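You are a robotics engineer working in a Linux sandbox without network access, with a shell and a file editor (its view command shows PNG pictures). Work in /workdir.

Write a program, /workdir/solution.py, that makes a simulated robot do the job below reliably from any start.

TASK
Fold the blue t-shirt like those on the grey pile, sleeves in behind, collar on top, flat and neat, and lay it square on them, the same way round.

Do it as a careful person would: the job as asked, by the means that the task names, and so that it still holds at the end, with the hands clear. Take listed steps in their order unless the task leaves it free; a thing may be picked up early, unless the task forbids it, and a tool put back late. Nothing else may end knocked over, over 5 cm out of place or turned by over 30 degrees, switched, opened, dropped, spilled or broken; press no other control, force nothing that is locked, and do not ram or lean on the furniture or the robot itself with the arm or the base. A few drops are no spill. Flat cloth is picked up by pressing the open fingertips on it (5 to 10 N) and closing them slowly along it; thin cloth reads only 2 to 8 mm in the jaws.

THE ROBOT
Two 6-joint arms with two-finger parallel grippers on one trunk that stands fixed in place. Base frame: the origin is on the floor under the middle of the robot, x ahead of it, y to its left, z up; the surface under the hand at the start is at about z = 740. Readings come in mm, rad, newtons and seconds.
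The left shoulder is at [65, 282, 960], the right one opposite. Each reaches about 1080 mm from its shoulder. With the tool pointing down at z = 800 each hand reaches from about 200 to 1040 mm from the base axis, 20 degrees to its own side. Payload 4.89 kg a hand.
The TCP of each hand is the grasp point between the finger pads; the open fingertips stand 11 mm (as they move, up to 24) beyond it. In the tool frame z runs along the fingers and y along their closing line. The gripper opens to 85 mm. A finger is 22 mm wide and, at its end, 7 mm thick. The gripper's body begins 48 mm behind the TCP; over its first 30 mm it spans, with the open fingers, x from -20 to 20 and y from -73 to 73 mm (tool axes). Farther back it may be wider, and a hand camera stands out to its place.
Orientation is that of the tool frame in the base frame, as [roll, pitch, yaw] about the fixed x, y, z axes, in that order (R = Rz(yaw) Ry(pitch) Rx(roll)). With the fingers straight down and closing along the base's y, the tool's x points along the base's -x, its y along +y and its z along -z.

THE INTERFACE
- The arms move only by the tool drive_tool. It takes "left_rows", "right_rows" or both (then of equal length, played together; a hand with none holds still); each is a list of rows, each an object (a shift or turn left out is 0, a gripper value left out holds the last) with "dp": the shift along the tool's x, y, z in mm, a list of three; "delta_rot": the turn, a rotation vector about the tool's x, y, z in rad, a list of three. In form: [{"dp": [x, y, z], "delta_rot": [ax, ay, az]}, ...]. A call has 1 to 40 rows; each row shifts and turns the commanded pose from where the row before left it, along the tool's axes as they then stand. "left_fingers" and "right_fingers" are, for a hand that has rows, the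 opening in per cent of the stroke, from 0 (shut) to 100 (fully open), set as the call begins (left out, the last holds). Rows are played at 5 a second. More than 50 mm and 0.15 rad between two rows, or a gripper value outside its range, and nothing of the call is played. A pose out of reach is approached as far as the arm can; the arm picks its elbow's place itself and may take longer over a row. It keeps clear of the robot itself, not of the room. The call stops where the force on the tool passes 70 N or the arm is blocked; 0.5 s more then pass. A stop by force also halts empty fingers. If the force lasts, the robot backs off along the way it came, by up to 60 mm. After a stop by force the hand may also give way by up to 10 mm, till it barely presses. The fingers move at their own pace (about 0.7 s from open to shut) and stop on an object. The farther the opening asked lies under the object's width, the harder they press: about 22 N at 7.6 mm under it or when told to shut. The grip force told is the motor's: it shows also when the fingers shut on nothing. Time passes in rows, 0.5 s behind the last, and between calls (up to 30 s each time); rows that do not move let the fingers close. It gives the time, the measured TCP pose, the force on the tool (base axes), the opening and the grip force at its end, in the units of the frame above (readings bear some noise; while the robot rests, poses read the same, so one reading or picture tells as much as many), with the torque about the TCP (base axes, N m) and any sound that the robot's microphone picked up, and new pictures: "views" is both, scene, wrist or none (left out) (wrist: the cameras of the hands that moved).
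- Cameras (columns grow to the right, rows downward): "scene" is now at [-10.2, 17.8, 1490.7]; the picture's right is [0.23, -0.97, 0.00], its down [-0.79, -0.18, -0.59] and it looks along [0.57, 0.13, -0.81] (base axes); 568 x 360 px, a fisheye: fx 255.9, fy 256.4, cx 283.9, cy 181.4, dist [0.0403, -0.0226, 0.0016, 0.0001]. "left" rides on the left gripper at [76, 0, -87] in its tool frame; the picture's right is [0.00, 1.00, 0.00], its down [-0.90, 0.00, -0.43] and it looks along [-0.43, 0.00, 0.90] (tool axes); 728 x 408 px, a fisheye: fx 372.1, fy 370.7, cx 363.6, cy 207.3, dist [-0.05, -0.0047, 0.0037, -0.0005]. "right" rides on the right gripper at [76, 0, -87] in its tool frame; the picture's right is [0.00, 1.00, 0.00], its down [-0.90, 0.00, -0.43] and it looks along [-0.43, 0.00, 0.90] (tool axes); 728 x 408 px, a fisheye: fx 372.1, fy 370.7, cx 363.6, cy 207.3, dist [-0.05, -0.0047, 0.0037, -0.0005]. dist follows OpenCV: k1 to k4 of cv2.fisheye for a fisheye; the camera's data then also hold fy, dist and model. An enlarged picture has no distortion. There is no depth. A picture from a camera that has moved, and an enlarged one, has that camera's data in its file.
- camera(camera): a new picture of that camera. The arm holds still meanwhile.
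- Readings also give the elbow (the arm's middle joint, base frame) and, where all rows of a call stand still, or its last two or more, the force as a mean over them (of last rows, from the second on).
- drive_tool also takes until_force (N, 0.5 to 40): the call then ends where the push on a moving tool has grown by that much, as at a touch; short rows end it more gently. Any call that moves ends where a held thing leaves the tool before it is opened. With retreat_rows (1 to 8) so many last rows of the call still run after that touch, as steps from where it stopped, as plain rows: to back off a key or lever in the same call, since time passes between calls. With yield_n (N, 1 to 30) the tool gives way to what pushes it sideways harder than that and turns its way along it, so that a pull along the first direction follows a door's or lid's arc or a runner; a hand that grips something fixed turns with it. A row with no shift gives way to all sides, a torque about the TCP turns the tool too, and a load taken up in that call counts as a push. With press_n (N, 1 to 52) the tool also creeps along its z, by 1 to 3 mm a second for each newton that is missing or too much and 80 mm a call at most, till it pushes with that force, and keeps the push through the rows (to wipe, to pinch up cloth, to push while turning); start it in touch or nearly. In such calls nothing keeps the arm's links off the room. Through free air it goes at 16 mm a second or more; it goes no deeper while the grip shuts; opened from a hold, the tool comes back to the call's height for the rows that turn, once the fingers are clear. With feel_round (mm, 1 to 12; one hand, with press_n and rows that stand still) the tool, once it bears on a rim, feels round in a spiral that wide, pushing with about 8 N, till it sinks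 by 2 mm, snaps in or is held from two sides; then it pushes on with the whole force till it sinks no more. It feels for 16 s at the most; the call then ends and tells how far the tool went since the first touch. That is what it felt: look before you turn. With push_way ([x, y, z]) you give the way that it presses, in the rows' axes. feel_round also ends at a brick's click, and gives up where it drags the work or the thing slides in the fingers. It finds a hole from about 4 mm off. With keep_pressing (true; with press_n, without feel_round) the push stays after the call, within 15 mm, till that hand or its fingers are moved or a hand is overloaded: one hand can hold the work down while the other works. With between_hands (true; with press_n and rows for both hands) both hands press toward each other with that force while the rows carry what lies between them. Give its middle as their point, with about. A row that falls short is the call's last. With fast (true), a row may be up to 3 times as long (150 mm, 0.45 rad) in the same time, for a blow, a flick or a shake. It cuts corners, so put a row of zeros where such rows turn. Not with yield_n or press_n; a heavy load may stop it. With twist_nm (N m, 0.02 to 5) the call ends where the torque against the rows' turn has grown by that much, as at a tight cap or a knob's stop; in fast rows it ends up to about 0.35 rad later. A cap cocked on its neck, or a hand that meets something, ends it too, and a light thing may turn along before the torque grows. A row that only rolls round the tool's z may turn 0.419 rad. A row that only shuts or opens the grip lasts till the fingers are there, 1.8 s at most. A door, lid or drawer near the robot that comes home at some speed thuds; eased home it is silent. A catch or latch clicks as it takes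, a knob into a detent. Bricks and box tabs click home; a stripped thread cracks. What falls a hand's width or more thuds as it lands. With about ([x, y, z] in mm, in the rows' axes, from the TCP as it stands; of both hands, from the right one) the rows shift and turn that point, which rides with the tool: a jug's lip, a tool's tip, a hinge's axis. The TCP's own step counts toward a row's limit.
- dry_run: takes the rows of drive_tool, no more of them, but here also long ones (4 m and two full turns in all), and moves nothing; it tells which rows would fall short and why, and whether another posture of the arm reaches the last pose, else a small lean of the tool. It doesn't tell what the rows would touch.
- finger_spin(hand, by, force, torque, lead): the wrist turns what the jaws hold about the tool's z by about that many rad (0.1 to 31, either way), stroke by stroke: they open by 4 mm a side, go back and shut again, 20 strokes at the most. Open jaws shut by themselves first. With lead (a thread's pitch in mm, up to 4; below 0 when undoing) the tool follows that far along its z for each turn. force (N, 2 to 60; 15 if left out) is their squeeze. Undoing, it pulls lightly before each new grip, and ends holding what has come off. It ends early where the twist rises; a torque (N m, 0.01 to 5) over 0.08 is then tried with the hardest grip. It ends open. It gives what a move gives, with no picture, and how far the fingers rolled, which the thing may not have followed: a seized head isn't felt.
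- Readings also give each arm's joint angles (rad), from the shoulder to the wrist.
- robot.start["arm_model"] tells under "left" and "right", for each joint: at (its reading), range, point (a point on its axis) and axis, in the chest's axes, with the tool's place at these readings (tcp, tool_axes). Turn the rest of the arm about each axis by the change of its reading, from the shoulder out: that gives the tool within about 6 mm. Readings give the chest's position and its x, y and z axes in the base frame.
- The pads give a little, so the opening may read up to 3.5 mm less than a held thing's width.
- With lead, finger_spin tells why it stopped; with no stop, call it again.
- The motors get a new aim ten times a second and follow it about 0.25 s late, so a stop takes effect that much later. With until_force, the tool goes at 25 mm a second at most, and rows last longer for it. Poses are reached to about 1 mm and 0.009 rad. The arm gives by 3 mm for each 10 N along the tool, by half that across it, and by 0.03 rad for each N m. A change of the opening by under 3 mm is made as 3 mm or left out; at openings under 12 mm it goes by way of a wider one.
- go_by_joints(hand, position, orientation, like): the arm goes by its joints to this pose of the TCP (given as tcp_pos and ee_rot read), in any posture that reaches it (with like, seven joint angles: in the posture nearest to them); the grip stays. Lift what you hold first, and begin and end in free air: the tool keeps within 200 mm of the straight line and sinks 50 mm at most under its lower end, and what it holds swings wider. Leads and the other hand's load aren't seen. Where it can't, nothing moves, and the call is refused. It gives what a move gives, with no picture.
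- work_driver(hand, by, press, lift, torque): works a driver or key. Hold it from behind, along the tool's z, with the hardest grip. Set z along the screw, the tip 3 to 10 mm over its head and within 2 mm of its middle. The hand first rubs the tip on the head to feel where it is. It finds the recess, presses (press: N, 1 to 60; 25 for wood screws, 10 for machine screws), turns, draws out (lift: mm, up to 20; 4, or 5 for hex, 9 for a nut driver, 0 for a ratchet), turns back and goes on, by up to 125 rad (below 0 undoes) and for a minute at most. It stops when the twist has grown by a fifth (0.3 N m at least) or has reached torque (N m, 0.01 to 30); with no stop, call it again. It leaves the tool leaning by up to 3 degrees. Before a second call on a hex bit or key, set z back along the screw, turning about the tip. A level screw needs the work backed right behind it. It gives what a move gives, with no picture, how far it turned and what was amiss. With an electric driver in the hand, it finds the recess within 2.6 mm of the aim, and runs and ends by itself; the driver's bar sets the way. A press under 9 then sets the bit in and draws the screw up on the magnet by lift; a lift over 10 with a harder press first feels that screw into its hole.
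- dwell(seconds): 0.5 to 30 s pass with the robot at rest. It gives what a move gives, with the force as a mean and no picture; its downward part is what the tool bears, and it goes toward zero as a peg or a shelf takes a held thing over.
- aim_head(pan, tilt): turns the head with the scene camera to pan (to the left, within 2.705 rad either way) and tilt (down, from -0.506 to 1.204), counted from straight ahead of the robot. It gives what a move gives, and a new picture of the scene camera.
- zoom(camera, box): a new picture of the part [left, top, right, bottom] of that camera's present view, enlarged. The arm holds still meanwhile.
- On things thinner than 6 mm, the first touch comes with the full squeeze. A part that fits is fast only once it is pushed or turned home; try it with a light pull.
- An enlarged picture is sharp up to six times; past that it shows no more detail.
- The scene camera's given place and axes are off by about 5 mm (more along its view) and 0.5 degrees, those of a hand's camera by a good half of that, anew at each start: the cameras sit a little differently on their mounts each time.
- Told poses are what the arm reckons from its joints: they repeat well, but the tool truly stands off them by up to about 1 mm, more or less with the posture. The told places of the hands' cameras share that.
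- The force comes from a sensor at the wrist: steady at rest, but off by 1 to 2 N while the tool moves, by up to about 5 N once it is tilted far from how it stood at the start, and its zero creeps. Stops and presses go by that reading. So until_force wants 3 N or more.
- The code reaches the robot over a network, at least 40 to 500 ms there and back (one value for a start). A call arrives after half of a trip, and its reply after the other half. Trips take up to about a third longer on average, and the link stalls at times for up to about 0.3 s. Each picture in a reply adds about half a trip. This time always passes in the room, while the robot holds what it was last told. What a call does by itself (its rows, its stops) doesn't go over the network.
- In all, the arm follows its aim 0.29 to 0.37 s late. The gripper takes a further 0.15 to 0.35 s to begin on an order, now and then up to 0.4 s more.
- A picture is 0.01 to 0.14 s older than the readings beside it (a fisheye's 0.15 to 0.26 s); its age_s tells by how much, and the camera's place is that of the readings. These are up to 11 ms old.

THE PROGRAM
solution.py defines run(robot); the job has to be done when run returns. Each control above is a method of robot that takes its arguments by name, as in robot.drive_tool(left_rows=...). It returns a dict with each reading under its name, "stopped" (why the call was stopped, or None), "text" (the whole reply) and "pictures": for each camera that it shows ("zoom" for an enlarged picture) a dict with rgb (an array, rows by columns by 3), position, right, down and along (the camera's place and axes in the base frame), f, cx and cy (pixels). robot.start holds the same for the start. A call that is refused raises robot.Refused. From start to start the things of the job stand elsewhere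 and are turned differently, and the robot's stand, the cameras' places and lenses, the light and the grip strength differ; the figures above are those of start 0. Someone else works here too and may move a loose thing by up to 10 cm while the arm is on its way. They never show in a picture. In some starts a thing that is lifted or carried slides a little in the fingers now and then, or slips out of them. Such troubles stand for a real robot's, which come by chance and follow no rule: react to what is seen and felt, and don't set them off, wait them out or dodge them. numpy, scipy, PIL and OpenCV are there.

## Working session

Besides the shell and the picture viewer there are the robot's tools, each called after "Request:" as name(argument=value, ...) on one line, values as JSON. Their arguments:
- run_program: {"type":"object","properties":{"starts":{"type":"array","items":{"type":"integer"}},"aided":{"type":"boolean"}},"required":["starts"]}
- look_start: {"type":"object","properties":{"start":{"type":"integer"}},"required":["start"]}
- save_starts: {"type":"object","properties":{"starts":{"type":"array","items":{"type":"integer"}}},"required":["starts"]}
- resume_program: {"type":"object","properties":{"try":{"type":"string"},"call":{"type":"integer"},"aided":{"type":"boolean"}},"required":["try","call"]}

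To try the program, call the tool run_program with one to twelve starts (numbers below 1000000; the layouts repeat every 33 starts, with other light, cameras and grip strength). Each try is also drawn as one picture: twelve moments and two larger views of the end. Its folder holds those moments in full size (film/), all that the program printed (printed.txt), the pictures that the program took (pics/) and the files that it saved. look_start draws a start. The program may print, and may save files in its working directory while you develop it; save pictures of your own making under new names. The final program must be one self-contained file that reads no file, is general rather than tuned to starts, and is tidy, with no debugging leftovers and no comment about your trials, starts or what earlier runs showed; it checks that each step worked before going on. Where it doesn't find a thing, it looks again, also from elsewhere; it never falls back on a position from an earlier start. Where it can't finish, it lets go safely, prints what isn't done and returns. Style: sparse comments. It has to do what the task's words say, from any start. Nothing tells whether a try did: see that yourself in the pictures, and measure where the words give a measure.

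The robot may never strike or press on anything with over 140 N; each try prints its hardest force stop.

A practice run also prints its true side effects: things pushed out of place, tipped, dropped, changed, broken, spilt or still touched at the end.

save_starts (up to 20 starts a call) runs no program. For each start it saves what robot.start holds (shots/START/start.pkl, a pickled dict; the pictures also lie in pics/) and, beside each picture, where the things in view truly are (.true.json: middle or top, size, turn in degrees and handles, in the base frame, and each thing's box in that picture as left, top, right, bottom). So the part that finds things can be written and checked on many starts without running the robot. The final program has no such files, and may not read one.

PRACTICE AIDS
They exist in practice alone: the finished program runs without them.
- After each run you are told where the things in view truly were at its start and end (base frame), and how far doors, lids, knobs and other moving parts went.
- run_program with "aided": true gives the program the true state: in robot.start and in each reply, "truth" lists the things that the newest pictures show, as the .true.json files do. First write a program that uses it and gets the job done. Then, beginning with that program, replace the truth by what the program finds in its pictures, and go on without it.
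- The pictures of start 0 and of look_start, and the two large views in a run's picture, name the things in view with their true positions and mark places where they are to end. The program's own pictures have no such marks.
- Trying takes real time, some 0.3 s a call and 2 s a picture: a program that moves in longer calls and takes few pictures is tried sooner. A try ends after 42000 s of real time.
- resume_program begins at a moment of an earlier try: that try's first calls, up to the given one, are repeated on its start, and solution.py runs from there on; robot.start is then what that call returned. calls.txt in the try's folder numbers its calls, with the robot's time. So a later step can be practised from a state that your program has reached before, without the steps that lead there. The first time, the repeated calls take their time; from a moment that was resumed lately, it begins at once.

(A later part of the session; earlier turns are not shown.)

```bash
cd /workdir && sed -n 800,1180p solution.py
```

```text
    def refuge(self, hand, path, home):
        """The nearest pose, from home outward, in which the idle hand is clear of the other one's path."""
        idle = other(hand)
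        for out in (0, 120, 240, 360):
            v = home + [0, out * SIDE[idle], out / 4, 0, 0, 0]
            if (not out or self.fits(idle, v)) and min(self.body.gap({hand: p, idle: v}) for p in path) > 35:
                return v
        return None

    def make_way(self, paths):
        b = self.body
        (hand, path), = paths.items()
        idle = other(hand)
        v = None if idle in self.holding else self.refuge(hand, path, b.now[idle])
        if v is not None and np.any(v != b.now[idle]):
            b.play(b.paths([{idle: v}]))

    def park(self, *legs, **options):
        """Takes both hands out of the head camera's view; returns its picture."""
        b = self.body
        if b.play(b.paths([*legs, self.PARKED]), views="scene", **options):
            return self.room.picture(b.state)
        for hand in ("right", "left", "right"):
            for out in (0, 120):
                up = self.lifted(hand, b.now[hand] + [0, out * SIDE[hand], 0, 0, 0, 0], 60)
                legs = [{hand: b.now[hand], "rows": 4}, {hand: up, "speed": 200}, {hand: self.PARKED[hand]}]
                if b.play(b.paths(legs), **{hand + "_fingers": 50}):
                    break
        return self.room.picture(self.robot.camera(camera="scene"))

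    def sink(self, low, height):
        """Goes down to the poses, feeling its way over the last part."""
        self.go(dict({h: self.lifted(h, v, height) for h, v in low.items()}, speed=400))
        self.go(dict(low, speed=100), until_force=15)
        if any(self.body.now[h][2] > v[2] + 25 for h, v in low.items()):
            raise Again("something is in the fingers' way")

    def pinch(self, spots, grip, shape, opening=42.0):
        """Pinches the cloth after checking its place with the hand cameras; returns the fingertips' places."""
        b, (hover, low) = self.body, grip
        self.go(hover, {"rows": 1}, views="wrist", **{h + "_fingers": opening / 0.85 for h in low})
        shifts = {h: self.misplaced(b.state["pictures"][h], shape, spot) for h, spot in spots.items()}
        self.doubts = self.doubts + 1 if any(s is None for s in shifts.values()) else 0
        if self.doubts % 2:
            raise Again("the shirt is not where it was seen")
        low = {h: v if shifts[h] is None else v + [*shifts[h], 0, 0, 0, 0] for h, v in low.items()}
        if not all(self.fits(h, v, 3.0) for h, v in low.items()):
            low = next(self.grips({h: s._replace(xy=s.xy + low[h][:2] - grip[1][h][:2]) for h, s in spots.items()}, opening=opening), grip)[1]
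        flat = [s for h, s in shifts.items() if s is not None and spots[h].outward is None]
        if flat:
            self.room.error += np.mean(flat, 0)
        self.sink(low, 78)
        still = lambda rows: dict({h: b.now[h] for h in low}, rows=rows)
        for _ in range(3):
            self.go(still(3), press_n=self.PRESS)
            if all(b.read(h, "force")[2] > 3 for h in low):
                break
        else:
            raise Again("the fingertips do not bear on the cloth")
        self.holding = set(low)
        shut = {h + "_fingers": 0 for h in low}
        self.go(still(4), press_n=self.PRESS, **shut)
        held = {h: b.tip(h)[:2] for h in low}
        # Shut again clear of the table, the fingers take a firmer hold.
        self.go(raised({h: b.now[h] for h in low}, 6), {"rows": 1}, **shut)
        return held

    def misplaced(self, picture, shape, spot):
        """By how much the spot has to shift, as a hand camera sees the cloth; None if it looks different."""
        seen = Plan(picture, spot.xy - 400, spot.xy + 400, shape.plan.z, part=0.56).blue(400)
        if seen is None:
            return None
        if spot.outward is not None:
            inset = np.linalg.norm(spot.outward)
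            tip = seen.tip(spot.xy, unit(spot.outward), inset + 54)
            return None if tip is None else tip + (inset + 8 * (self.misses % 3)) * seen.inward(tip) - spot.xy
        near = np.argsort(np.linalg.norm(seen.points - spot.xy, axis=1))[:220]
        if len(near) < 12:
            return np.zeros(2)
        shift, _, gaps = settle(seen.points[near], seen.normals[near], shape, np.zeros(2), 0.0, turning=False)
        return -shift if np.mean(gaps < 9) > 0.45 and np.linalg.norm(shift) < 32 else None

    def let_go(self, opening=32.0):
        here = {h: self.body.now[h] for h in self.holding}
        self.holding = set()
        up = {h: self.lifted(h, v, 130) for h, v in here.items()}
        return self.park(dict(here, rows=3), dict(raised(here, 30), speed=150), up, **{h + "_fingers": opening / 0.85 for h in here})

    def lifted(self, hand, v, by):
        """The pose that much higher, drawn in where it would be out of reach."""
        inward = -way(self.body.arms[hand].bearing(v))
        for back in range(0, 200, 20):
            up = v + [*(back * inward), by, 0, 0, 0]
            if self.body.reaches(hand, up, 4.0):
                return up
        return v + [0, 0, by, 0, 0, 0]


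class PileHandler(Hands):
    """Finds the grey pile, slides it to where it is needed and puts it back."""

    # The stretch of table that the flat shirt and the hands at its ends need.
    GAP = 920.0

    def __init__(self, robot):
        super().__init__(robot)
        self.home = None
        self.overlay = np.zeros(2)

    def overhead(self, place, z):
        """A plan of the place from a hand's camera; None where no hand gets above it."""
        hands = HANDS if place.centre[1] > 0 else HANDS[::-1]
        for height, hand, back, side in product((420, 340), hands, (90, 30, 150), (1, -1)):
            yaw = heading(place.collar) + side * SIDE[hand] * np.pi / 2
            over = self.poses({hand: place.centre - back * way(yaw)}, height, {hand: yaw})
            if over and np.linalg.norm(over[hand][4:]) < 0.5:
                self.go(over, {"rows": 2}, views="wrist", **{hand + "_fingers": 100})
                return Plan(self.body.state["pictures"][hand], place.centre - 300, place.centre + 300, z)
        return None

    def see_pile(self, place):
        """The pile as a hand camera sees it near that place; None where it does not show whole."""
        for _ in range(2):
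            plan = self.overhead(place, PILE_TOP - 7)
            grey = plan and plan.grey()
            if grey is None:
                return None
            pile = Folded(grey, self.home and self.home.collar)
            if pile.like_pile() and np.linalg.norm(pile.centre - place.centre) < 45:
                return pile
            if np.linalg.norm(grey.centre - place.centre) < 15:
                break
            place = Place(grey.centre, pile.collar if pile.like_pile() else place.collar)
        return None

    def find_pile(self):
        room = self.room
        guesses = [[room.near + 260, room.middle + dy] for dy in (-450, -700, 450)]
        for xy in guesses if room.grey is None else [room.grey.centre] + guesses:
            self.home = room.pile = self.see_pile(Place(np.array(xy), way(0)))
            if room.pile:
                return
        raise Hopeless("the grey pile was not found")

    def check_pile(self):
        self.room.pile = self.see_pile(self.room.pile) or self.room.pile

    def uncovered(self, shirt):
        """The shift of the pile from its supposed place, told by grey cloth that shows beside the shirt on it."""
        pile, plan = self.room.pile, shirt.plan
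        beside = plan.distance(shirt.mask)
        grey = plan.grey(2500, (beside < 60) & (plan.xy[..., 0] > self.room.near + 10))
        if grey is None or beside[grey.mask].min() > 6:
            return np.zeros(2)
        beyond = lambda d, half: max(d.max() - half, 0) + min(d.min() + half, 0)
        return pile.at(*map(beyond, pile.own(grey.inside), (WIDTH / 2, FOLDED / 2))) - pile.centre

    def plan_push(self, pile, shift, laden):
        """Legs that push the pile by one of its sides with both open fingertips; leaning, they pass under a shirt on top."""
        b, ahead, by = self.body, unit(shift), np.linalg.norm(shift)
        quarter = int(round(heading(spun(ahead, -heading(pile.collar))) / (np.pi / 2)))
        normal = spun(pile.collar, quarter * np.pi / 2)
        side = pile.centre - ahead * (FOLDED / 2 - 6, WIDTH / 2, FOLDED / 2 - 14, WIDTH / 2)[quarter] / (ahead @ normal)
        for lean, hand, turn in product((0.6, 0.4, 0.2, 0) if laden else (0.2, 0, 0.4, -0.25, -0.5), HANDS[::-1], (np.pi, 0)):
            own = b.arms[hand].bearing(side)
            yaw = own + wrap(heading(normal) + turn - own)
            tip = lambda d, z: tipped(at(side + (d - 11 * np.cos(lean)) * ahead, TABLE + z + 11 * abs(lean)), yaw, lean * normal, 85.0)
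            legs = [{hand: tip(-36, 150)}, {hand: tip(-36, 7), "speed": 250}, {hand: tip(by, 7), "speed": 110},
                    {hand: tip(by - 30, 7), "speed": 200}, {hand: tip(by - 45, 150), "speed": 300}]
            path = np.array(b.paths(legs[1:], legs[0])[hand])
            wrists = path[:, :3] - Arm.HAND * frame(path)[..., 2]
            if abs(yaw - own) < 2.8 and b.reaches(hand, path, 8.0).all() and wrists[:, 0].min() > 240:
                clear = all(self.room.clear(*b.balls(hand, v), pile=False) for v in path[::2])
                if clear and self.refuge(hand, path[[0, -1]], self.PARKED[other(hand)]) is not None:
                    return hand, legs
        return None

    def lanes(self, xy):
        """Axes for pushing: the pile's own, turned a little toward the table's."""
        angle = heading(self.home.collar)
        return Place(xy, way(angle - np.clip(angle, -0.3, 0.3)))

    def pushes(self, pile, goal, laden):
        """The shifts that take the pile to the goal, in an order that the hands can manage; None if there is none."""
        lanes = self.lanes(pile.centre)
        aside, along = lanes.own(goal)
        aside, along = aside * across(lanes.collar), along * lanes.collar
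        routes = [(aside, along), (along, aside)][::1 if aside @ aside > along @ along else -1]
        # The pile's far end is easiest to reach straight ahead of the right arm.
        part = np.clip((self.body.arms["right"].base[1] - pile.centre[1]) / (aside[1] or 1), 0, 1)
        for route in routes + [(part * aside, along, (1 - part) * aside)]:
            shifts = [s for s in route if np.linalg.norm(s) > 19]
            stops = [pile.moved(sum(shifts[:k], np.zeros(2))) for k in range(len(shifts) + 1)]
            if all(self.stands(stop) for stop in stops[1:]) and all(self.plan_push(*step, laden) for step in zip(stops, shifts)):
                return shifts
        return None

    def stands(self, pile):
        room, corners = self.room, pile.corners()
        rim = (corners + np.roll(corners, 1, 0)) / 2
        return (pile.centre[0] > room.near + 80 and corners[:, 0].max() < room.far - 20 and corners[:, 1].min() > room.right + 20
                and room.plan.read(room.from_other, np.vstack([corners, rim])).min() > 15)

    def can_slide(self, goal, laden):
        """Whether the pile can go there and, laden or not, home again, even if it overshoots."""
        pile, home = self.room.pile, self.home.centre
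        beyond = goal + np.clip(goal - home, -20, 20)
        return (self.pushes(pile, goal, False) is not None
                and all(self.pushes(Place(xy, pile.collar), home, laden) is not None for xy in (goal, beyond)))

    def slide(self, goal, laden=False):
        """Pushes the pile to the goal; returns whether it got there."""
        room = self.room
        for _ in range(6):
            shifts = self.pushes(room.pile, goal, laden)
            if not shifts:
                break
            hand, legs = self.plan_push(room.pile, shifts[0], laden)
            idle = {other(hand): self.refuge(hand, [leg[hand] for leg in legs], self.PARKED[other(hand)])}
            if idle[other(hand)] is not None:
                self.go(idle)
            self.go(legs[0], **{hand + "_fingers": 100})
            self.sink({hand: legs[1][hand]}, 45)
            self.go(*legs[2:])
            room.pile = room.pile.moved(shifts[0])
            room.pile = (self.see_stack() if laden else self.see_pile(room.pile)) or room.pile
        return np.linalg.norm(room.pile.centre - goal) < 35

    def see_stack(self):
        """The pile's place, told by a folded shirt that covers it."""
        plan = self.overhead(self.room.pile, PILE_TOP + 8)
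        shirt = plan and plan.blue()
        stack = shirt and Folded(shirt, self.room.pile.collar)
        return Place(stack.centre - self.overlay, self.room.pile.collar) if stack and stack.like_pile() else None

    def make_room(self, laden):
        """Slides the pile aside where it leaves too little of the table for the flat shirt."""
        room, home = self.room, self.home
        ys = home.centre[1] + np.arange(0, 1200, 10)
        taken = room.plan.read(room.from_other, np.c_[np.full(len(ys), room.near + 420), ys]) < 0
        lack = self.GAP - (ys[taken].min(initial=ys[-1]) - home.corners()[:, 1].max())
        goals = [self.lanes(home.centre).at(-by, 0) for by in np.arange(lack, 35, -20)]
        goal = next((g for g in goals if self.can_slide(g, False)), home.centre)
        if np.linalg.norm(goal - room.pile.centre) > 40:
            self.slide(goal, laden)

    def strain(self, centres, collar, farthest):
        """How far beyond their easy reach the hands have to go to lay a folded shirt at these places."""
        reaches = [np.linalg.norm(Place(centres, collar).at(70 * SIDE[h], along) - self.body.arms[h].base[:2], axis=-1)
                   for h in HANDS for along in (-160, 200)]
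        return sum(np.maximum(r - farthest, 0) + np.maximum(370 - r, 0) for r in reaches)

    def can_lay(self, place):
        """Whether both hands reach high over the collar end of a pile at that place, and down to its other end."""
        yaws = dict.fromkeys(HANDS, heading(place.collar) - np.pi / 2)
        yaws["left"] += np.pi
        rolls = dict.fromkeys(HANDS, -0.15)
        return all(self.poses({h: place.at(66 * SIDE[h], along) for h in HANDS}, height, yaws, None, rolls)
                   for along, height in ((225, 480), (225, 380), (-160, 50)))

    def within_reach(self, shirt=None, thrift=0.15):
        """A place near its own where both hands can work over the pile, clear of the shirt."""
        home = self.home
        aside, along = (g.ravel() for g in np.meshgrid(np.arange(-100, 660, 20), np.arange(-240, 1, 20)))
        goals = self.lanes(home.centre).at(aside, along)
        cost = self.strain(goals, home.collar, 930) + thrift * np.abs(aside + 100 * (thrift > 1)) + 0.25 * np.abs(along) + 25 * (along < 0)
        cost += 10 * (np.linalg.norm(goals - self.room.pile.centre, axis=1) > 14)
        likely = (self.strain(goals, home.collar, 1030) < 130) & (goals[:, 0] > self.room.near + 100)
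        for goal in goals[likely][np.argsort(cost[likely])]:
            place = Place(goal, home.collar)
            if shirt is None or self.room.plan.read(self.swept(place), shirt.points).min() > 12:
                if self.stands(place) and self.can_lay(place) and self.can_slide(goal, True):
                    return place
        return None

    def swept(self, place):
        """The distance from what the pile passes over on its way to that place."""
        pile, plan, lanes = self.room.pile, self.room.plan, self.lanes(self.room.pile.centre)
        aside, along = lanes.own(place.centre)
        return plan.distance(plan.filled(np.vstack([Place(lanes.at(a, b), pile.collar).corners() for a in (0, aside) for b in (0, along)])))


class Job(PileHandler):
    """Spreads the heap, folds the sides and then the lower half under, and lays the shirt on the pile."""

    # The steps allowed in all, and those that it takes to fold the shirt anew.
    STEPS, REFOLD = 60, 12

    def __init__(self, robot):
        super().__init__(robot)
        self.shirt = self.collar = None
        # Where a true corner of the shirt is known to lie, and whether the shirt lies in a line between two.
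        self.corner, self.lined = None, False
        self.expected, self.sides = None, 0

    def look(self, scene=None, z=TABLE + 3):
        room = self.room
        room.update(self.park() if scene is None else scene)
        shirt = room.whole(z).blue()
        if shirt is None:
            room.update(room.survey())
            shirt = room.whole(z).blue()
        if shirt and z < PILE_TOP and self.on_pile(shirt, 0.55):
            z = PILE_TOP + 12
            shirt = room.whole(z).blue()
        self.shirt = shirt and room.close(shirt.inside, z).blue()
        if self.shirt is None:
            raise Hopeless("the blue shirt is not to be seen on the table")

    def shows_front(self, pattern):
        self.room.close(pattern.at(np.array([0, 0, 200, 200]), np.array([-130, 130, 130, -130])), TABLE, 10)
        return pattern.neck_seam(self.room.zoom) > 0.95

    def point(self, tip):
        """The spot nearest to a tip of the cloth where the fingers have level ground."""
        room, inward = self.room, self.shirt.inward(tip)
        xys = tip + np.outer(np.arange(21, 90, 8), inward)
        xy = xys[np.argmax(np.minimum(room.plan.read(room.from_other, xys), np.abs(room.plan.read(room.from_pile, xys))) > 24)]
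        return Spot(xy, heading(across(inward)), np.pi / 2, tip - xy)

    def line_out(self, corner):
        """Hangs the shirt from a corner, or else from any point, and lays it in a line."""
        shirt = self.shirt
        merit = 40 * np.minimum(shirt.normals @ unit(-shirt.centre) + 0.3, 0) + 70 * shirt.sharpness(shirt.points)
        if corner is not None:
            merit -= np.linalg.norm(shirt.points - corner, axis=1)
        lines = {h: self.plan_line(h) for h in HANDS}
        for tip in shirt.points[np.argsort(-merit)[12 * self.misses::3]]:
            for hand in sorted((h for h in HANDS if lines[h]), key=lambda h: SIDE[h] * (-150 - tip[1])):
                spots = {hand: self.point(tip)}
                for grip in self.grips(spots, above=8.0):
                    way_up = self.body.paths([grip[0], lines[hand][0]], grip[1])[hand]
                    if self.refuge(hand, way_up, self.PARKED[other(hand)]) is None:
                        break
                    self.pinch(spots, grip, shirt)
                    self.lay_line(hand, lines[hand])
                    self.lined = corner is not None and np.linalg.norm(tip - corner) < 70
                    return
        raise Hopeless("the shirt lies out of reach")

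    def lay_line(self, hand, legs):
        """The point that hangs lowest is a true corner, and it ends the line."""
        self.go({hand: self.lifted(hand, self.body.now[hand], 90), "speed": 250}, *legs)
        end = self.body.tip(hand)[:2]
        self.look(self.let_go())
        self.corner = self.shirt.points[np.argmax(np.linalg.norm(self.shirt.points - end, axis=1))]

    def plan_line(self, hand, length=660.0):
        """Legs that let the shirt hang from one hand and lay it along the table or, with no length, in a heap."""
        room = self.room
        xs, ys = np.arange(max(room.near + 150, 440), room.near + 380, 30), room.middle + np.arange(-300, 400, 25)
        middles = np.stack(np.meshgrid(xs, ys), -1).reshape(-1, 2)
        clearance = room.clearance(middles[:, None] + np.outer(np.linspace(-1, 1, 15), [0, length / 2 + 40])).min(1)
        cost = 0.1 * np.abs(middles - [min(room.near + 270, 740), room.middle + 60]) @ [2, 0.5] - np.minimum(clearance, 80)
        for middle in middles[np.argsort(cost)][:60]:
            ends = {h: middle + [0, SIDE[h] * length / 2] for h in HANDS}
            if length and not any(self.grips({h: Spot(xy, 0.0, 0.6) for h, xy in ends.items()})):
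                continue
            for first, last in ((ends[hand], ends[other(hand)]), (ends[other(hand)], ends[hand])):
                legs = self.legs({hand: self.body.arms[hand].bearing(middle)}, ({hand: first}, 720, 0, {"speed": 550}),
                                 ({hand: first}, 720, 0, {"rows": 2}), ({hand: last + 0.12 * (first - last)}, 60, 0, {"speed": 450}),
                                 ({hand: last}, 10, 0, {"speed": 300}))
                if legs and all(self.apart({hand: leg[hand], other(hand): self.aside(other(hand))}, 35) for leg in legs):
                    return legs
        return None

    def placements(self, holds, marks, aim):
        """Places on the table for two hands, the best first.

        Holds and marks lie ahead and to the left of a common middle, which should be near x = aim. A mark also
        has the clearance that it needs and may name the hand that has to reach it, from no farther than its last number.
        """
        room = self.room
        middles = np.stack(np.meshgrid(np.arange(aim - 180, aim + 181, 15), room.middle + np.arange(-350, 450, 10)), -1).reshape(-1, 2)
        found = []
        for angle in np.arange(-3, 4) * 0.06:
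            cost = 0.15 * np.abs(middles[:, 0] - aim) + 90 * abs(angle)
            margin = np.full(len(middles), 40.0)
            for ahead, left, need, hand, reach in marks:
                xy = middles + spun([ahead, left], angle)
```

```bash
cd /workdir && sed -n 1180,1602p solution.py
```

```text
                xy = middles + spun([ahead, left], angle)
                spare = room.clearance(xy) - need
                margin = np.minimum(margin, spare)
                cost += 1.5 * np.maximum(-spare, 0) + 2 * np.maximum(xy[:, 0] - room.far + (95 if hand else 20), 0)
                cost += 2 * np.maximum(room.near + need + 15 - xy[:, 0], 0)
                if hand:
                    r = np.linalg.norm(xy - self.body.arms[hand].base[:2], axis=1)
                    cost += 0.4 * np.maximum(r - reach + 70, 0)
                    cost += 2 * (np.maximum(r - reach, 0) + np.maximum(self.NEAREST + 25 - r, 0) + np.maximum(room.right + 150 - xy[:, 1], 0))
            cost -= 0.4 * margin
            found += [(cost[k], {h: middles[k] + spun(holds[h], angle) for h in HANDS}) for k in np.argsort(cost)[2 * np.arange(16)**2]]
        return sorted(found, key=lambda each: each[0])

    def lay_out(self, spots, places, hang, going=1, span=None, longest=None):
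        """Hangs the shirt from two spots and lays it down going away from the robot (1) or toward it (-1).

        With longest, the hands first draw the cloth taut. Returns where they let go, or None if there was no way to do it.
        """
        b = self.body

        def plan(low, held, span, widths):
            yaws = {h: low[h][3] - heading(held["left"] - held["right"]) for h in HANDS}
            for cost, ends in places(span):
                along, middle = unit(ends["left"] - ends["right"]), (ends["left"] + ends["right"]) / 2
                pair = lambda back, width: {h: middle + going * back * across(along) + SIDE[h] * width / 2 * along for h in HANDS}
                twist = heading(along)
                down = self.legs(yaws, (pair(90, span), 55, twist, {"speed": 400}), (pair(0, span), 8, twist, {"speed": 200}))
                for back in np.arange(min(hang + 70, middle[0] - 250 if going > 0 else 999), hang - 170, -30) if down else ():
                    up = self.legs(yaws, (pair(back, widths[-1]), hang + 30, twist, {"speed": 500}))
                    if up:
                        up.insert(0, dict(up[0], **{h: up[0][h] + [*(SIDE[h] * (widths[0] - widths[-1]) / 2 * along), 0, 0, 0, 0] for h in HANDS}))
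                    if up and self.free(up + down, up[0]):
                        return up, down
            return None

        def first_plan(low, held):
            apart = np.linalg.norm(held["left"] - held["right"])
            return plan(low, held, span, (min(apart, span) - 20, longest)) if longest else plan(low, held, apart + 16, (apart + 16,))

        for grip in islice(self.grips(spots, above=8.0 if longest else 5.0), 3):
            planned = first_plan(grip[1], {h: s.xy for h, s in spots.items()})
            if planned:
                break
        else:
            return None
        held = self.pinch(spots, grip, self.shirt)
        low = dict(b.now)
        up, down = first_plan(low, held) or planned
        self.go(dict({h: self.lifted(h, low[h], 80) for h in HANDS}, speed=250), up[0])
        if longest:
            self.go(dict(up[1], speed=60), until_force=4.0)
            span = np.linalg.norm(b.tip("left") - b.tip("right")) - 10
            planned = plan(low, held, span, (span,))
            if planned is None:
                raise Again("no room to lay the shirt")
            up, down = planned
        self.go(up[0], {"rows": 1}, *down)
        ends = {h: b.tip(h)[:2] for h in HANDS}
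        self.look(self.let_go())
        return ends

    def by_ends(self):
        """Spreads a shirt that lies in a line from its two ends."""
        def places(span):
            holds = {h: (0, SIDE[h] * span / 2) for h in HANDS}
            marks = [(*holds[h], 50, h, self.LEANING - 25) for h in HANDS]
            marks += [(-back, a, 20, None, 0) for back, wide in ((0, 150), (220, 250), (425, 130)) for a in (-wide, wide)]
            return self.placements(holds, marks, np.clip(self.room.near + 490, 780, min(1020, self.room.far - 100)))

        ends = sorted(self.shirt.ends(), key=lambda xy: -xy[1])
        if ends[0][1] - ends[1][1] < 450 or not self.lay_out(dict(zip(HANDS, map(self.point, ends))), places, 490, 1, 770, 860):
            return False
        # What hung lowest is a true corner too, and less twisted than those that were held.
        (a, b), points = self.shirt.ends(), self.shirt.points
        depths = np.minimum(np.abs((points - a) @ across(unit(b - a))), 300)
        self.corner = points[np.argmax(depths + 450 * self.shirt.sharpness(points))]
        return True

    def by_side(self, pattern, side, shoulder, hem, flip, open_side):
        """Lays the shirt across the table from two spots on one side; what lies beyond them ends under it unless it flips."""
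        holds = spun(np.array([shoulder.xy, hem.xy]) - pattern.origin, -pattern.angle) * [1, side]
        if hem.outward is not None:
            holds[1] = LENGTH - 22, 212
        order = HANDS if shoulder.xy[1] > hem.xy[1] else HANDS[::-1]
        for top, bottom in (order, order[::-1])[:1 + (abs(pattern.down[1]) < 0.5)]:
            going = side * SIDE[top] * (-1 if flip else 1)

            def places(span):
                middle = holds.mean(0)
                spot = lambda down, aside: (going * (aside - middle[1]), SIDE[bottom] * (down - middle[0]) * span / np.linalg.norm(holds[1] - holds[0]))
                marks = [(*spot(*xy), 32, h, self.LEANING) for h, xy in zip((top, bottom), holds)]
                marks += [(*spot(d, a), 32, h, self.UPRIGHT + 40) for h, d in ((top, 55), (bottom, 672)) for a in open_side]
                marks += [(*spot(d, a), 3, None, 0) for d, a in ((0, 75), (0, -75), (LENGTH, 143), (LENGTH, -220), *product((200, 450, LENGTH), (-100, 60)))]
                centre = max(self.room.near + (300 if going > 0 else 230), 540)
                return self.placements({top: spot(*holds[0]), bottom: spot(*holds[1])}, marks, centre + going * middle[1])

            stretch = {} if hem.outward is None else {"span": np.linalg.norm(holds[1] - holds[0]), "longest": 680}
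            ends = self.lay_out({top: shoulder, bottom: hem}, places, holds[0, 1] + 370, going, **stretch)
            if ends:
                down = unit(ends[bottom] - ends[top])
                self.expected = ends[top] - spun([holds[0, 0], going * SIDE[top] * holds[0, 1]], heading(down)), heading(down)
                return True
        return False

    def lay_again(self, pattern, flip):
        """Takes the better side by its shoulder and its hem corner, which lets the other side fall open."""
        for side in sorted((1, -1), key=lambda s: -pattern.share(aside=(75 * s, 400 * s))):
            corner = pattern.at(LENGTH, 245 * side)
            tip = self.shirt.tip(corner, unit(corner - pattern.at(400, 0)), 170)
            for aside in (185, 150, 230, 105) if tip is not None else ():
                if pattern.share((0, 150), (side * (aside - 35), side * (aside + 35))) > 0.8:
                    xy = pattern.at(np.interp(aside, HALF[3:7, 1], HALF[3:7, 0]), side * aside)
                    xy = xy - pattern.down * (np.nan_to_num(self.shirt.edge(xy, -pattern.down)) - 24)
                    hem = self.point(tip)
                    line = heading(across(hem.xy - xy))
                    if self.by_side(pattern, side, Spot(xy, line, 1.1), hem._replace(line=line), flip, (-143, -215)):
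                        return True
        return False

    def fold_line(self, pattern, asides):
        """The spots on a lengthwise fold line next to the shoulder and to the hem."""
        spots = []
        for down, aside, out, inset in ((33, asides[0], -1, 22), (LENGTH, asides[1], 1, 18)):
            xy = pattern.at(down, aside)
            insets = np.arange(inset, 110, 8)
            line = xy + np.outer(np.nan_to_num(self.shirt.edge(xy, out * pattern.down)) - insets, out * pattern.down)
            room = np.minimum(*(self.room.clearance(line + s * across(pattern.down)) for s in (-36, 36)))
            spots.append(Spot(line[np.argmax(room > 26)], pattern.angle + np.pi / 2))
        return spots

    def fold_first(self, pattern):
        """Lifts the shirt by the fold line of a side that lies open and lays it with that side under it."""
        for side in sorted((1, -1), key=lambda s: -pattern.at(345, 200 * s)[0]):
            spots = self.fold_line(pattern, side * (STRIP / 2 + [-1, 15]))
            if pattern.lies_open(side) and self.by_side(pattern, side, *spots, False, (-STRIP[0] / 2,)):
                return True
        return False

    def tuck(self, spots, toward):
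        """Folds under: pinches the fold line at both ends, lifts it till the flap hangs and brings it back."""
        def plan(low, held):
            taut = {h: xy + 8 * unit(xy - held[other(h)]) for h, xy in held.items()}
            ways = ((20, 30, {"speed": 150}), (235, 225, {"speed": 300}), (235, 225, {"rows": 2}),
                    (190, 200, {"speed": 200}), (30, 45, {"speed": 250}), (6, 8, {"speed": 110}))
            legs = self.legs({h: low[h][3] for h in HANDS},
                             *(({h: xy + by * toward for h, xy in taut.items()}, height, 0, pace) for by, height, pace in ways))
            return legs if legs and self.free(legs, low) else None

        order = HANDS if spots[0].xy[1] > spots[1].xy[1] else HANDS[::-1]
        for hands in (order, order[::-1]):
            both = dict(zip(hands, spots))
            for grip in islice(self.grips(both), 6):
                legs = plan(grip[1], {h: s.xy for h, s in both.items()})
                if legs:
                    held = self.pinch(both, grip, self.shirt)
                    legs = plan(self.body.now, held) or legs
                    self.go(*legs[:3])
                    self.go(*legs[3:])
                    self.look(self.let_go(), TABLE + 6)
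                    return True
        return False

    def fold_error(self, pattern, side):
        """By how much that side is too wide at the shoulder and at the hem, and how far it is from straight."""
        # Seen from the head, a raised fold seems farther off than it is.
        widths = pattern.widths(side) + 2 - 6 * side * across(pattern.down)[0]
        ends = np.array([widths[:2].mean(), widths[-2:].mean()])
        return ends - STRIP / 2, np.abs(widths - np.linspace(*ends, len(widths))).max()

    def folded_side(self, pattern):
        """The side that lies folded under along its line while the other lies open."""
        for side in (1, -1):
            error, bend = self.fold_error(pattern, side)
            if np.all(np.abs(error) < [17, 24]) and bend < 30 and pattern.lies_open(-side, 24):
                return side
        return None

    def fold_second(self, pattern, first):
        asides = -first * (STRIP / 2 - 0.7 * self.fold_error(pattern, first)[0])
        self.collar = -pattern.down
        return self.tuck(self.fold_line(pattern, asides), first * across(pattern.down))

    def cross_line(self, folded, down, hands, ratio):
        """Spots for both hands that far from the collar end, that part of the width apart."""
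        middle, out = folded.at(0, folded.length / 2 - down), across(folded.collar)
        probe = middle + (down > folded.length - 60) * 25 * folded.collar
        left, right = (folded.width / 2 + np.nan_to_num(folded.shape.edge(probe + s * folded.width / 2 * out, s * out)) for s in (1, -1))
        return {hand: Spot(middle + (left - right + side * ratio * (left + right)) / 2 * out, heading(folded.collar))
                for hand, side in zip(hands, (1, -1))}

    def plan_carry(self, low, held, collar, hang, place, top, peel):
        """Legs that let the shirt hang from both hands and lay it at the place, the collar first."""
        twist = heading(place.collar) - heading(collar)
        middle = (held["left"] + held["right"]) / 2
        arms = {h: xy - middle + 6 * unit(xy - middle) for h, xy in held.items()}
        pair = lambda xy, angle: {h: xy + spun(arms[h], angle) for h in HANDS}
        first, last, high = middle + peel * collar, place.at(0, 30), hang + 85
        ways = [(pair(middle, 0), self.room.ground(middle) - TABLE + 35, 0, {"speed": 120}), (pair(first, 0), hang + 15, 0, {"speed": 250}),
                (pair(first, 0), high, 0, {"speed": 200})]
        ways += [(pair(first + t * (last - first), t * twist), high, t * twist, {"rows": 2}) for t in (1 - np.cos(np.arange(1, 9) * np.pi / 8)) / 2]
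        ways += [(pair(last, twist), top + hang + 40, twist, {"rows": 4}), (pair(last, twist), top + hang + 5, twist, {"speed": 150})]
        ways += [(pair(place.at(0, d - hang), twist), top + h, twist, {"speed": v}) for d, h, v in ((45, 50, 200), (0, 14, 100))]
        legs = self.legs({h: low[h][3] for h in HANDS}, *ways, rolls={h: low[h][4:] @ way(low[h][3]) for h in HANDS})
        return legs if legs and self.free(legs, low) else None

    def choose_carry(self, lines, collar, hang, opening, places, top, length, count=40):
        """The first place that can be reached from one of the lines, with its spots, grip, peel and legs."""
        choices = [(spots, list(islice(self.grips(spots, opening=opening, above=12.0), count))) for spots in lines]
        for place in places:
            for spots, grips in choices:
                crossed = (spots["left"].xy - spots["right"].xy) @ across(collar) < 0 and place.collar @ collar < 0.5
                for grip, peel in product(() if crossed else grips, (250, 150, 50, -100)):
                    plan = partial(self.plan_carry, collar=collar, hang=hang, place=place.moved(length / 2 * place.collar), top=top, peel=peel)
                    legs = plan(grip[1], {h: s.xy for h, s in spots.items()})
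                    if legs:
                        return place, spots, grip, plan, legs
        return None

    def carry(self, folded, down, ratio, opening, places, top, length):
        """Takes the shirt by a line across it and lays it on the first place in reach, its part beyond the line under it."""
        lines = [self.cross_line(folded, down, hands, ratio) for hands in (HANDS, HANDS[::-1])]
        choice = self.choose_carry(lines, folded.collar, down - opening / 2 + 3, opening, places, top, length)
        if choice is None:
            return False
        place, spots, grip, plan, legs = choice
        self.go(self.PARKED)
        held = self.pinch(spots, grip, folded.shape, opening)
        if min(self.body.read(h, "gripper_width") for h in HANDS) < 4.8 and self.misses < 2:
            raise Again("only the top layer is held")
        legs = plan(self.body.now, held) or legs
        self.go(*legs[:12])
        self.go(*legs[12:])
        self.collar = place.collar
        self.look(self.let_go(), TABLE + top + 12)
        return True

    def free_places(self):
        """Places on the table from which the folded shirt can be carried onto the pile, those like the pile's first."""
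        room = self.room
        centres = np.stack(np.meshgrid(room.near + np.arange(110, 480, 20), np.arange(-300, 460, 20)), -1).reshape(-1, 2)
        goals = [goal for thrift in (0.15, 0.42, 2.0) for goal in [self.within_reach(thrift=thrift)] if goal]
        if not goals:
            raise Hopeless("the pile cannot be brought within reach")
        for to, goal in product((self.home.collar, way(0), way(-np.pi / 2), way(np.pi / 2)), goals):
            rim = np.stack([Place(centres, to).at(a, b) for a in (-140, 0, 140) for b in (-215, -90, 90, 190)], 1)
            spare = np.minimum(room.plan.read(room.from_other, rim) + 10, room.plan.read(self.swept(goal), rim) - 15).min(1)
            spare = np.minimum(spare, rim[..., 0].min(1) - room.near + 20 * round(abs(to[1])))
            cost = self.strain(centres, to, 860) + 4 * np.maximum(15 - spare, 0) - 0.5 * np.minimum(spare, 50)
            for k in np.argsort(cost)[np.arange(7)**2]:
                place = Place(centres[k], to)
                line = {h: Spot(place.at(72 * SIDE[h], -175), heading(to)) for h in HANDS}
                if spare[k] > -15 and self.choose_carry([line], to, 330, 60.0, [goal], PILE_TOP - TABLE, FOLDED, 6):
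                    yield place

    def strip(self):
        """The shirt with both sides folded under, if it lies so."""
        strip = Folded(self.shirt, self.collar)
        fault = strip.fault((STRIP[0] - 15, STRIP[1] + 26), (LENGTH - 30, LENGTH + 30))
        return None if fault else strip

    def packet(self, z, width=WIDTH, slack=0):
        """The shirt folded across as well, as a hand camera sees it, and what is wrong with it."""
        plan = self.misses < 3 and self.overhead(Place(self.shirt.centre, self.collar), z)
        shirt = plan and plan.blue()
        packet = Folded(shirt or self.shirt, self.collar)
        limits = np.array([-22 - slack, 22 + slack])
        return packet, packet.fault(width + limits, FOLDED + limits)

    def fold_across(self, strip):
        return self.carry(strip, FOLDED + 2, 0.54, 75.0, self.free_places(), 0.0, FOLDED)

    def stack(self, packet, on_pile):
        """Lays the folded shirt on the pile or, where the hands cannot manage that, at a better place on the table."""
        room = self.room
        take = packet, packet.length - 28, 0.58, 60.0
        if not on_pile:
            self.check_pile()
            goal = self.within_reach(packet.shape)
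            if goal:
                self.slide(goal.centre)
            room.update(self.park())
        # The cloth comes to lie a little ahead of where it is aimed.
        return (self.carry(*take, [room.pile.moved(-12 * room.pile.collar)], PILE_TOP - TABLE, packet.length)
                or self.carry(*take, self.free_places(), 0.0, packet.length))

    def off_pile(self, packet):
        """How far the folded shirt's edges are from the pile's, at most."""
        shift = self.uncovered(packet.shape)
        if np.linalg.norm(shift) > 12:
            self.room.pile = self.room.pile.moved(shift)
        aside, along = self.room.pile.own(packet.shape.points)
        edges = np.array([aside.max(), -aside.min(), along.max(), -along.min()]) - np.repeat([WIDTH, FOLDED], 2) / 2
        print(f"On the pile: {np.ptp(aside):.0f} x {np.ptp(along):.0f} mm, edges within {np.abs(edges).max():.0f} mm of the pile's")
        return np.abs(edges).max()

    def spread(self):
        """One step toward a shirt that lies front up with both sides folded under; returns whether that was the last."""
        shirt, pattern = self.shirt, Pattern(self.shirt, self.room.near, self.expected)
        corner, lined = self.corner, self.lined
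        self.corner, self.lined, self.expected = None, False, None
        if pattern.quality > 0.28 and shirt.area > 140e3 and self.misses < 3:
            self.sides += 1
            front, first = self.shows_front(pattern), self.folded_side(pattern)
            if front and first and abs(pattern.down[1]) > 0.9 and self.fold_second(pattern, first):
                return True
            if front and self.sides < 11 and self.fold_first(pattern):
                return False
            if self.sides < 8 and (self.lay_again(pattern, not front) or self.lay_again(pattern, front)):
                return False
            corner = pattern.corner() if corner is None else corner
        self.sides = 0
        try:
            if not (lined and self.misses < 2 and self.by_ends()):
                self.line_out(corner)
        except Again:
            if not self.lifted_off():
                self.corner, self.lined = corner, lined
            raise
        return False

    def lifted_off(self):
        return [h for h in self.holding if self.body.now[h][2] > TABLE + 150]

    def on_pile(self, shirt, share=0.3):
        room = self.room
        return room.pile is not None and np.mean(room.plan.read(room.from_pile, shirt.inside[::20]) < 0) > share

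    def fold(self):
        """Goes by what the shirt looks like after each step, and spreads it anew where a fold went wrong.

        Returns what is left undone, if anything.
        """
        stage, lays = "heap", 0
        for left in range(self.STEPS, 0, -1):
            try:
                if self.misses:
                    self.recover()
                if stage == "heap":
                    if self.home is None:
                        self.find_pile()
                    if self.misses < 3:
                        self.make_room(self.on_pile(self.shirt))
                    self.look()
                    stage, lays = "loose", 0
                elif stage == "loose":
                    stage = "strip" if self.spread() else "loose"
                elif stage == "strip":
                    strip = self.misses < 5 and self.strip()
                    stage = "folded" if strip and self.fold_across(strip) else "loose"
                elif stage == "folded":
                    on_pile = self.on_pile(self.shirt)
                    packet, fault = self.packet(PILE_TOP + 8) if on_pile else self.packet(TABLE + 8, WIDTH - 10, 3)
                    off = on_pile and self.off_pile(packet) > 21
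                    if on_pile and (not (fault or off) or left < self.REFOLD):
                        self.overlay = packet.centre - self.room.pile.centre
                        stage, flaw = "stacked", fault or off and "it does not lie square on the pile"
                    elif (fault and left >= self.REFOLD) or lays > 2 or self.misses > 4 or not self.stack(packet, on_pile):
                        print("Folding anew:", fault or "it cannot be laid square on the pile")
                        stage = "heap"
                    else:
                        lays += 1
                else:
                    self.slide(self.home.centre, laden=True)
                    self.look(z=PILE_TOP + 12)
                    packet, fault = self.packet(PILE_TOP + 8, slack=14)
                    if np.linalg.norm(self.uncovered(packet.shape)) > 30:
                        fault = "it has slid on the pile"
                    if not fault or left < self.REFOLD:
                        return flaw or fault
                    print("Folding anew:", fault)
                    stage = "heap"
                self.misses = 0
            except (Again, ValueError, self.robot.Refused) as trouble:
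                print("Trying again:", trouble)
                self.misses += 1
        return "it could not be folded and laid on the pile"

    def recover(self):
        """Puts down what the hands still hold and looks again."""
        b = self.body
        hands = [h for h in self.lifted_off() if b.read(h, "gripper_width") >= 0.7]
        lines = {h: self.misses < 4 and self.plan_line(h) or self.plan_line(h, 0.0) for h in hands}
        lines = {h: legs for h, legs in lines.items() if legs}
        if lines and self.misses < 7:
            hand = min(lines, key=lambda h: np.linalg.norm(lines[h][0][h][:2] - b.now[h][:2]))
            idle, self.holding = other(hand), {hand}
            b.play(b.paths([{idle: b.now[idle], "rows": 3}, {idle: self.aside(idle)}]), **{idle + "_fingers": 50})
            self.lay_line(hand, lines[hand])
            return
        if hands:
            b.play(b.paths([{h: np.r_[b.now[h][:2], TABLE + 140, b.now[h][3:]] for h in hands}]), until_force=15)
        self.holding = {h for h in HANDS if h in hands or b.now[h][2] < TABLE + 150}
        self.look(self.let_go(60.0) if self.holding else None)

    def begin(self):
        self.body.play(self.body.paths([self.PARKED]))
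        self.look(self.room.survey())

    def tidy_up(self):
        """Empties the hands, returns the pile and parks the hands; returns whether the pile is in its place."""
        placed = True
        for attempt in range(3 if self.home else 0):
            try:
                if self.holding or attempt:
                    self.recover()
                placed = self.slide(self.home.centre, self.on_pile(self.shirt))
                break
            except (Again, Hopeless, ValueError, self.robot.Refused):
                placed = False
        self.park()
        return placed


def run(robot):
    job = Job(robot)
    try:
        job.begin()
        undone = job.fold()
    except (Again, Hopeless, ValueError, robot.Refused) as trouble:
        undone = str(trouble)
    if not job.tidy_up():
        print("Not done: the grey pile is not back in its place")
    print(f"Not done with the blue shirt: {undone}" if undone else "The blue shirt lies folded on the pile")
```

```bash
cd /workdir && cp -r dev old_dev_028 && cp solution.py old_dev_028/solution_028.py && cat dev/allfake.sh && sed -n 1,80p dev/fake2.py && ls runs | tail -15 && ls shots | wc -l && df -h /workdir | tail -1
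```

```text
cd /workdir/dev; python fake.py $(seq 0 16) > /tmp/f1.txt 2>&1 & python fake2.py $(seq 17 32) > /tmp/f2.txt 2>&1; wait; cat /tmp/f1.txt /tmp/f2.txt | cut -c1-200
"""Kinematic stand-in with drawn pictures: catches coding errors and unreachable plans. usage: fake.py starts..."""
import sys,copy,os,io,contextlib,traceback,time; sys.path.insert(0,'/workdir'); sys.path.insert(0,'/workdir/dev')
os.makedirs('/tmp/fake2',exist_ok=True); os.chdir('/tmp/fake2'); open('log.txt','w')
import solution as S
from solution import way,across,unit,heading,spun,at,HANDS,OUTLINE
from tools import *
from scipy.spatial.transform import Rotation as Ro
TC={6:100,14:100,13:-50,1:-450,31:-300,5:-100,24:100,25:150,30:150,2:50,3:100}
PILES={5:(862,-547,-91),31:(844,-658,-107)}
def clip(poly,n,c):
    out=[]
    for a,b in zip(poly,np.roll(poly,-1,0)):
        da,db=a@n-c,b@n-c
        if da<=0: out.append(a)
        if da*db<0: out.append(a+(b-a)*da/(da-db))
    return np.array(out)
FOLD=clip(clip(clip(OUTLINE,np.array([0,1.]),143),np.array([0,-1.]),143),np.array([1.,0]),360)
class Fake:
    class Refused(Exception): pass
    def __init__(s,n):
        s.n=n; s.start=start(n); th=json.load(open(f'/workdir/shots/{n}/pics/000_scene.true.json'))['things']
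        for f in glob.glob(f'/workdir/shots/{n}/pics/*.true.json'): th+=json.load(open(f))['things']
        p=[t for t in th if 'folded' in t['name'] and t['centre'][2]>760]; s.pile=(*p[0]['centre'][:2],p[0]['yaw']) if p else PILES[n]
        t=th[0]; c=np.array(t['centre'][:2]); s.poly=np.array([t['own_corners'][0][:2],c+[-60,-20],c+[-60,-110],c+[90,-100],c+[140,20],c+[30,120],c+[-60,110]]); s.z=742
        s.st=copy.copy(s.start); s.arms={h:S.Arm(h,s.start) for h in HANDS}; s.st['text']=''; s.pan=s.start['head pan, tilt'][0]; s.stage='heap'; s.grip={}; s.front=False
        s.xe=XE[n]; s.tc=TC.get(n,0); s.path=''; s.top=0; s.truth(); s.start['truth']=s.st['truth']; s.bad=0; s.notes=[]
    def truth(s): s.st['truth']=[dict(name='blue',own_corners=[[0,0,0],[1,0,0]],neck=[0,1 if s.front else -1,0],lies_open=0,top_z=0)]
    def draw(s,pos,right,down,along,f,w,h):
        pic=dict(position=np.array(pos,float),right=right,down=down,along=along,f=f,cx=w/2,cy=h/2,rgb=np.zeros((h,w,3),np.uint8)); im=pic['rgb']; im[:]=(150,147,138)
        def fill(poly,z,col):
            P=np.c_[poly,np.full(len(poly),z)]-pos; P=clip(P,-along,-30)
            if len(P)>2: cv2.fillPoly(im,[np.round(16*np.c_[w/2+f*(P@right)/(P@along),h/2+f*(P@down)/(P@along)]).astype(np.int32)],col,cv2.LINE_AA,4)
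        box=lambda a,b,c,d: np.array([[a,c],[b,c],[b,d],[a,d]],float)
        fill(box(s.xe-12,s.xe+700,s.tc-800,s.tc+800),740,(190,150,105)); fill(box(s.xe+14,s.xe+680,s.tc-780,s.tc+780),740,(200,195,165))
        fill(box(s.xe+265,s.xe+605,s.tc+503,s.tc+775),810,(200,198,190))
        for z in (745,755,765,775): fill(spun(FOLD-[174,0],np.radians(s.pile[2]-90))+s.pile[:2],z,(100,102,104))
        fill(s.poly,s.z,(65,88,115)); return pic
    def scene(s,aim=None,f=150.,w=568,h=360):
        pos=np.array([-10,18,1490.]); a=at(way(s.pan)*np.cos(.87),-np.sin(.87)) if aim is None else aim; r=unit(np.cross(a,[0,0,1.])); return s.draw(pos,r,np.cross(a,r),a,f,w,h)
    def reply(s,pics):
        s.truth(); return dict(s.st,pictures=pics)
    def tip(s,h): return (np.array(s.st[h+'_tcp_pos'])+24*Ro.from_euler('xyz',s.st[h+'_ee_rot']).as_matrix()[:,2])[:2]
    def put(s,m,w,body=None):
        (m0,m1),(w0,w1)=np.array(m,float),np.array(w)
        for k in ((1,-1) if body is not None else (s.k,)):
            a=heading(w1-w0)-heading((m1-m0)*[1,k]); T=lambda p,k=k,a=a:spun((np.asarray(p,float)-(m0+m1)/2)*[1,k],a)+(w0+w1)/2
            if body is None or (T(s.shape.mean(0))-w0)@across(w1-w0)*((body-w0)@across(w1-w0))>0: break
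        s.T=T; s.I=lambda p:spun(np.asarray(p,float)-(w0+w1)/2,-a)*[1,k]+(m0+m1)/2; s.k=k; s.front=k>0; s.poly=s.T(s.shape)
    def cut(s,shape,m,keep,more=0):
        n=across(unit(m[1]-m[0])); n=-n*np.sign((keep-m[0])@n); return clip(shape,n,n@m[0]+more)
    def release(s):
        T={h:s.tip(h) for h in s.grip}; hs=list(T); W=[T[h] for h in hs]
        if len(T)==2 and s.stage in('packet','strip','placed'):
            to=-across(unit(T['left']-T['right'])); to=to*np.sign(-across(s.grip['left']-s.grip['right'])@(s.to if s.stage!='strip' else s.T([0,0])-s.T([100,0]))); s.to=to; mid=np.mean(W,0); s.poly=spun(FOLD-[338 if s.stage=='strip' else 306,0],heading(-to))+mid
            on=np.linalg.norm(mid+150*to-s.pile[:2])<100; s.z=787 if on else 750; s.stage='placed' if on else 'packet'; s.path+='P'*bool(on)
        elif len(T)==1:
            if s.path.count('l')>1: s.notes.append('relined')
            a=W[0]; d=unit(s.high-a); s.poly=np.array([a-15*d,a+300*d+80*across(d),a+690*d+50*across(d),a+680*d-70*across(d),a+350*d-90*across(d)]); s.stage='line'; s.z=742
        elif s.stage=='line':
            m=np.array([[690,-245.],[159,370.]])[::1 if s.n%2 else -1]*[1,1 if s.n%4<2 else -1]; s.shape=s.cut(OUTLINE,m,np.zeros(2)); s.put(m,W,s.high); s.stage='flat'
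        else:
            m=np.array([s.I(s.grip[h]) for h in hs])
            if s.top>1200: s.shape=s.cut(OUTLINE,m,np.array([345.,0]),-12); s.put(m,W,s.high); s.stage='flat'
            else:
                s.shape=s.cut(s.shape,m,np.array([100.,0])); s.put(m,W); s.stage='strip'; s.z=745
        s.path+=s.stage[0]; s.grip={}; s.top=0
    def drive_tool(s,**kw):
        s.st=copy.copy(s.st); s.st['stopped']=None
        assert not (kw.get('fast') and 'press_n' in kw)
        if any(kw.get(h+'_fingers',0)>6 for h in s.grip): s.release()
        n=len(kw.get('left_rows') or kw.get('right_rows')); assert n<=40
        for i in range(n):
            B={}
            for h in HANDS:
                p=np.array(s.st[h+'_tcp_pos']); R=Ro.from_euler('xyz',s.st[h+'_ee_rot']).as_matrix()
                if kw.get(h+'_rows'):
                    r=kw[h+'_rows'][i]; k=3 if kw.get('fast') else 1
                    assert np.linalg.norm(r['dp'])<=50*k and np.linalg.norm(r['delta_rot'])<=.15*k,r
                    p=p+R@r['dp']; R=R@Ro.from_rotvec(r['delta_rot']).as_matrix()
                    q,sp=s.arms[h].solve(p,R); q0=s.arms[h].solve(np.array(s.st[h+'_tcp_pos']),Ro.from_euler('xyz',s.st[h+'_ee_rot']).as_matrix())[0]
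026_start31
026_start8
026_start9
027_start67
027_start69
027_start70
027_start71
027_start72
027_start79
027_start84
027_start91
027_start94
027_start96
027_start97
027_start98
33
/dev/vda        252G   12G   70G  14% /
```

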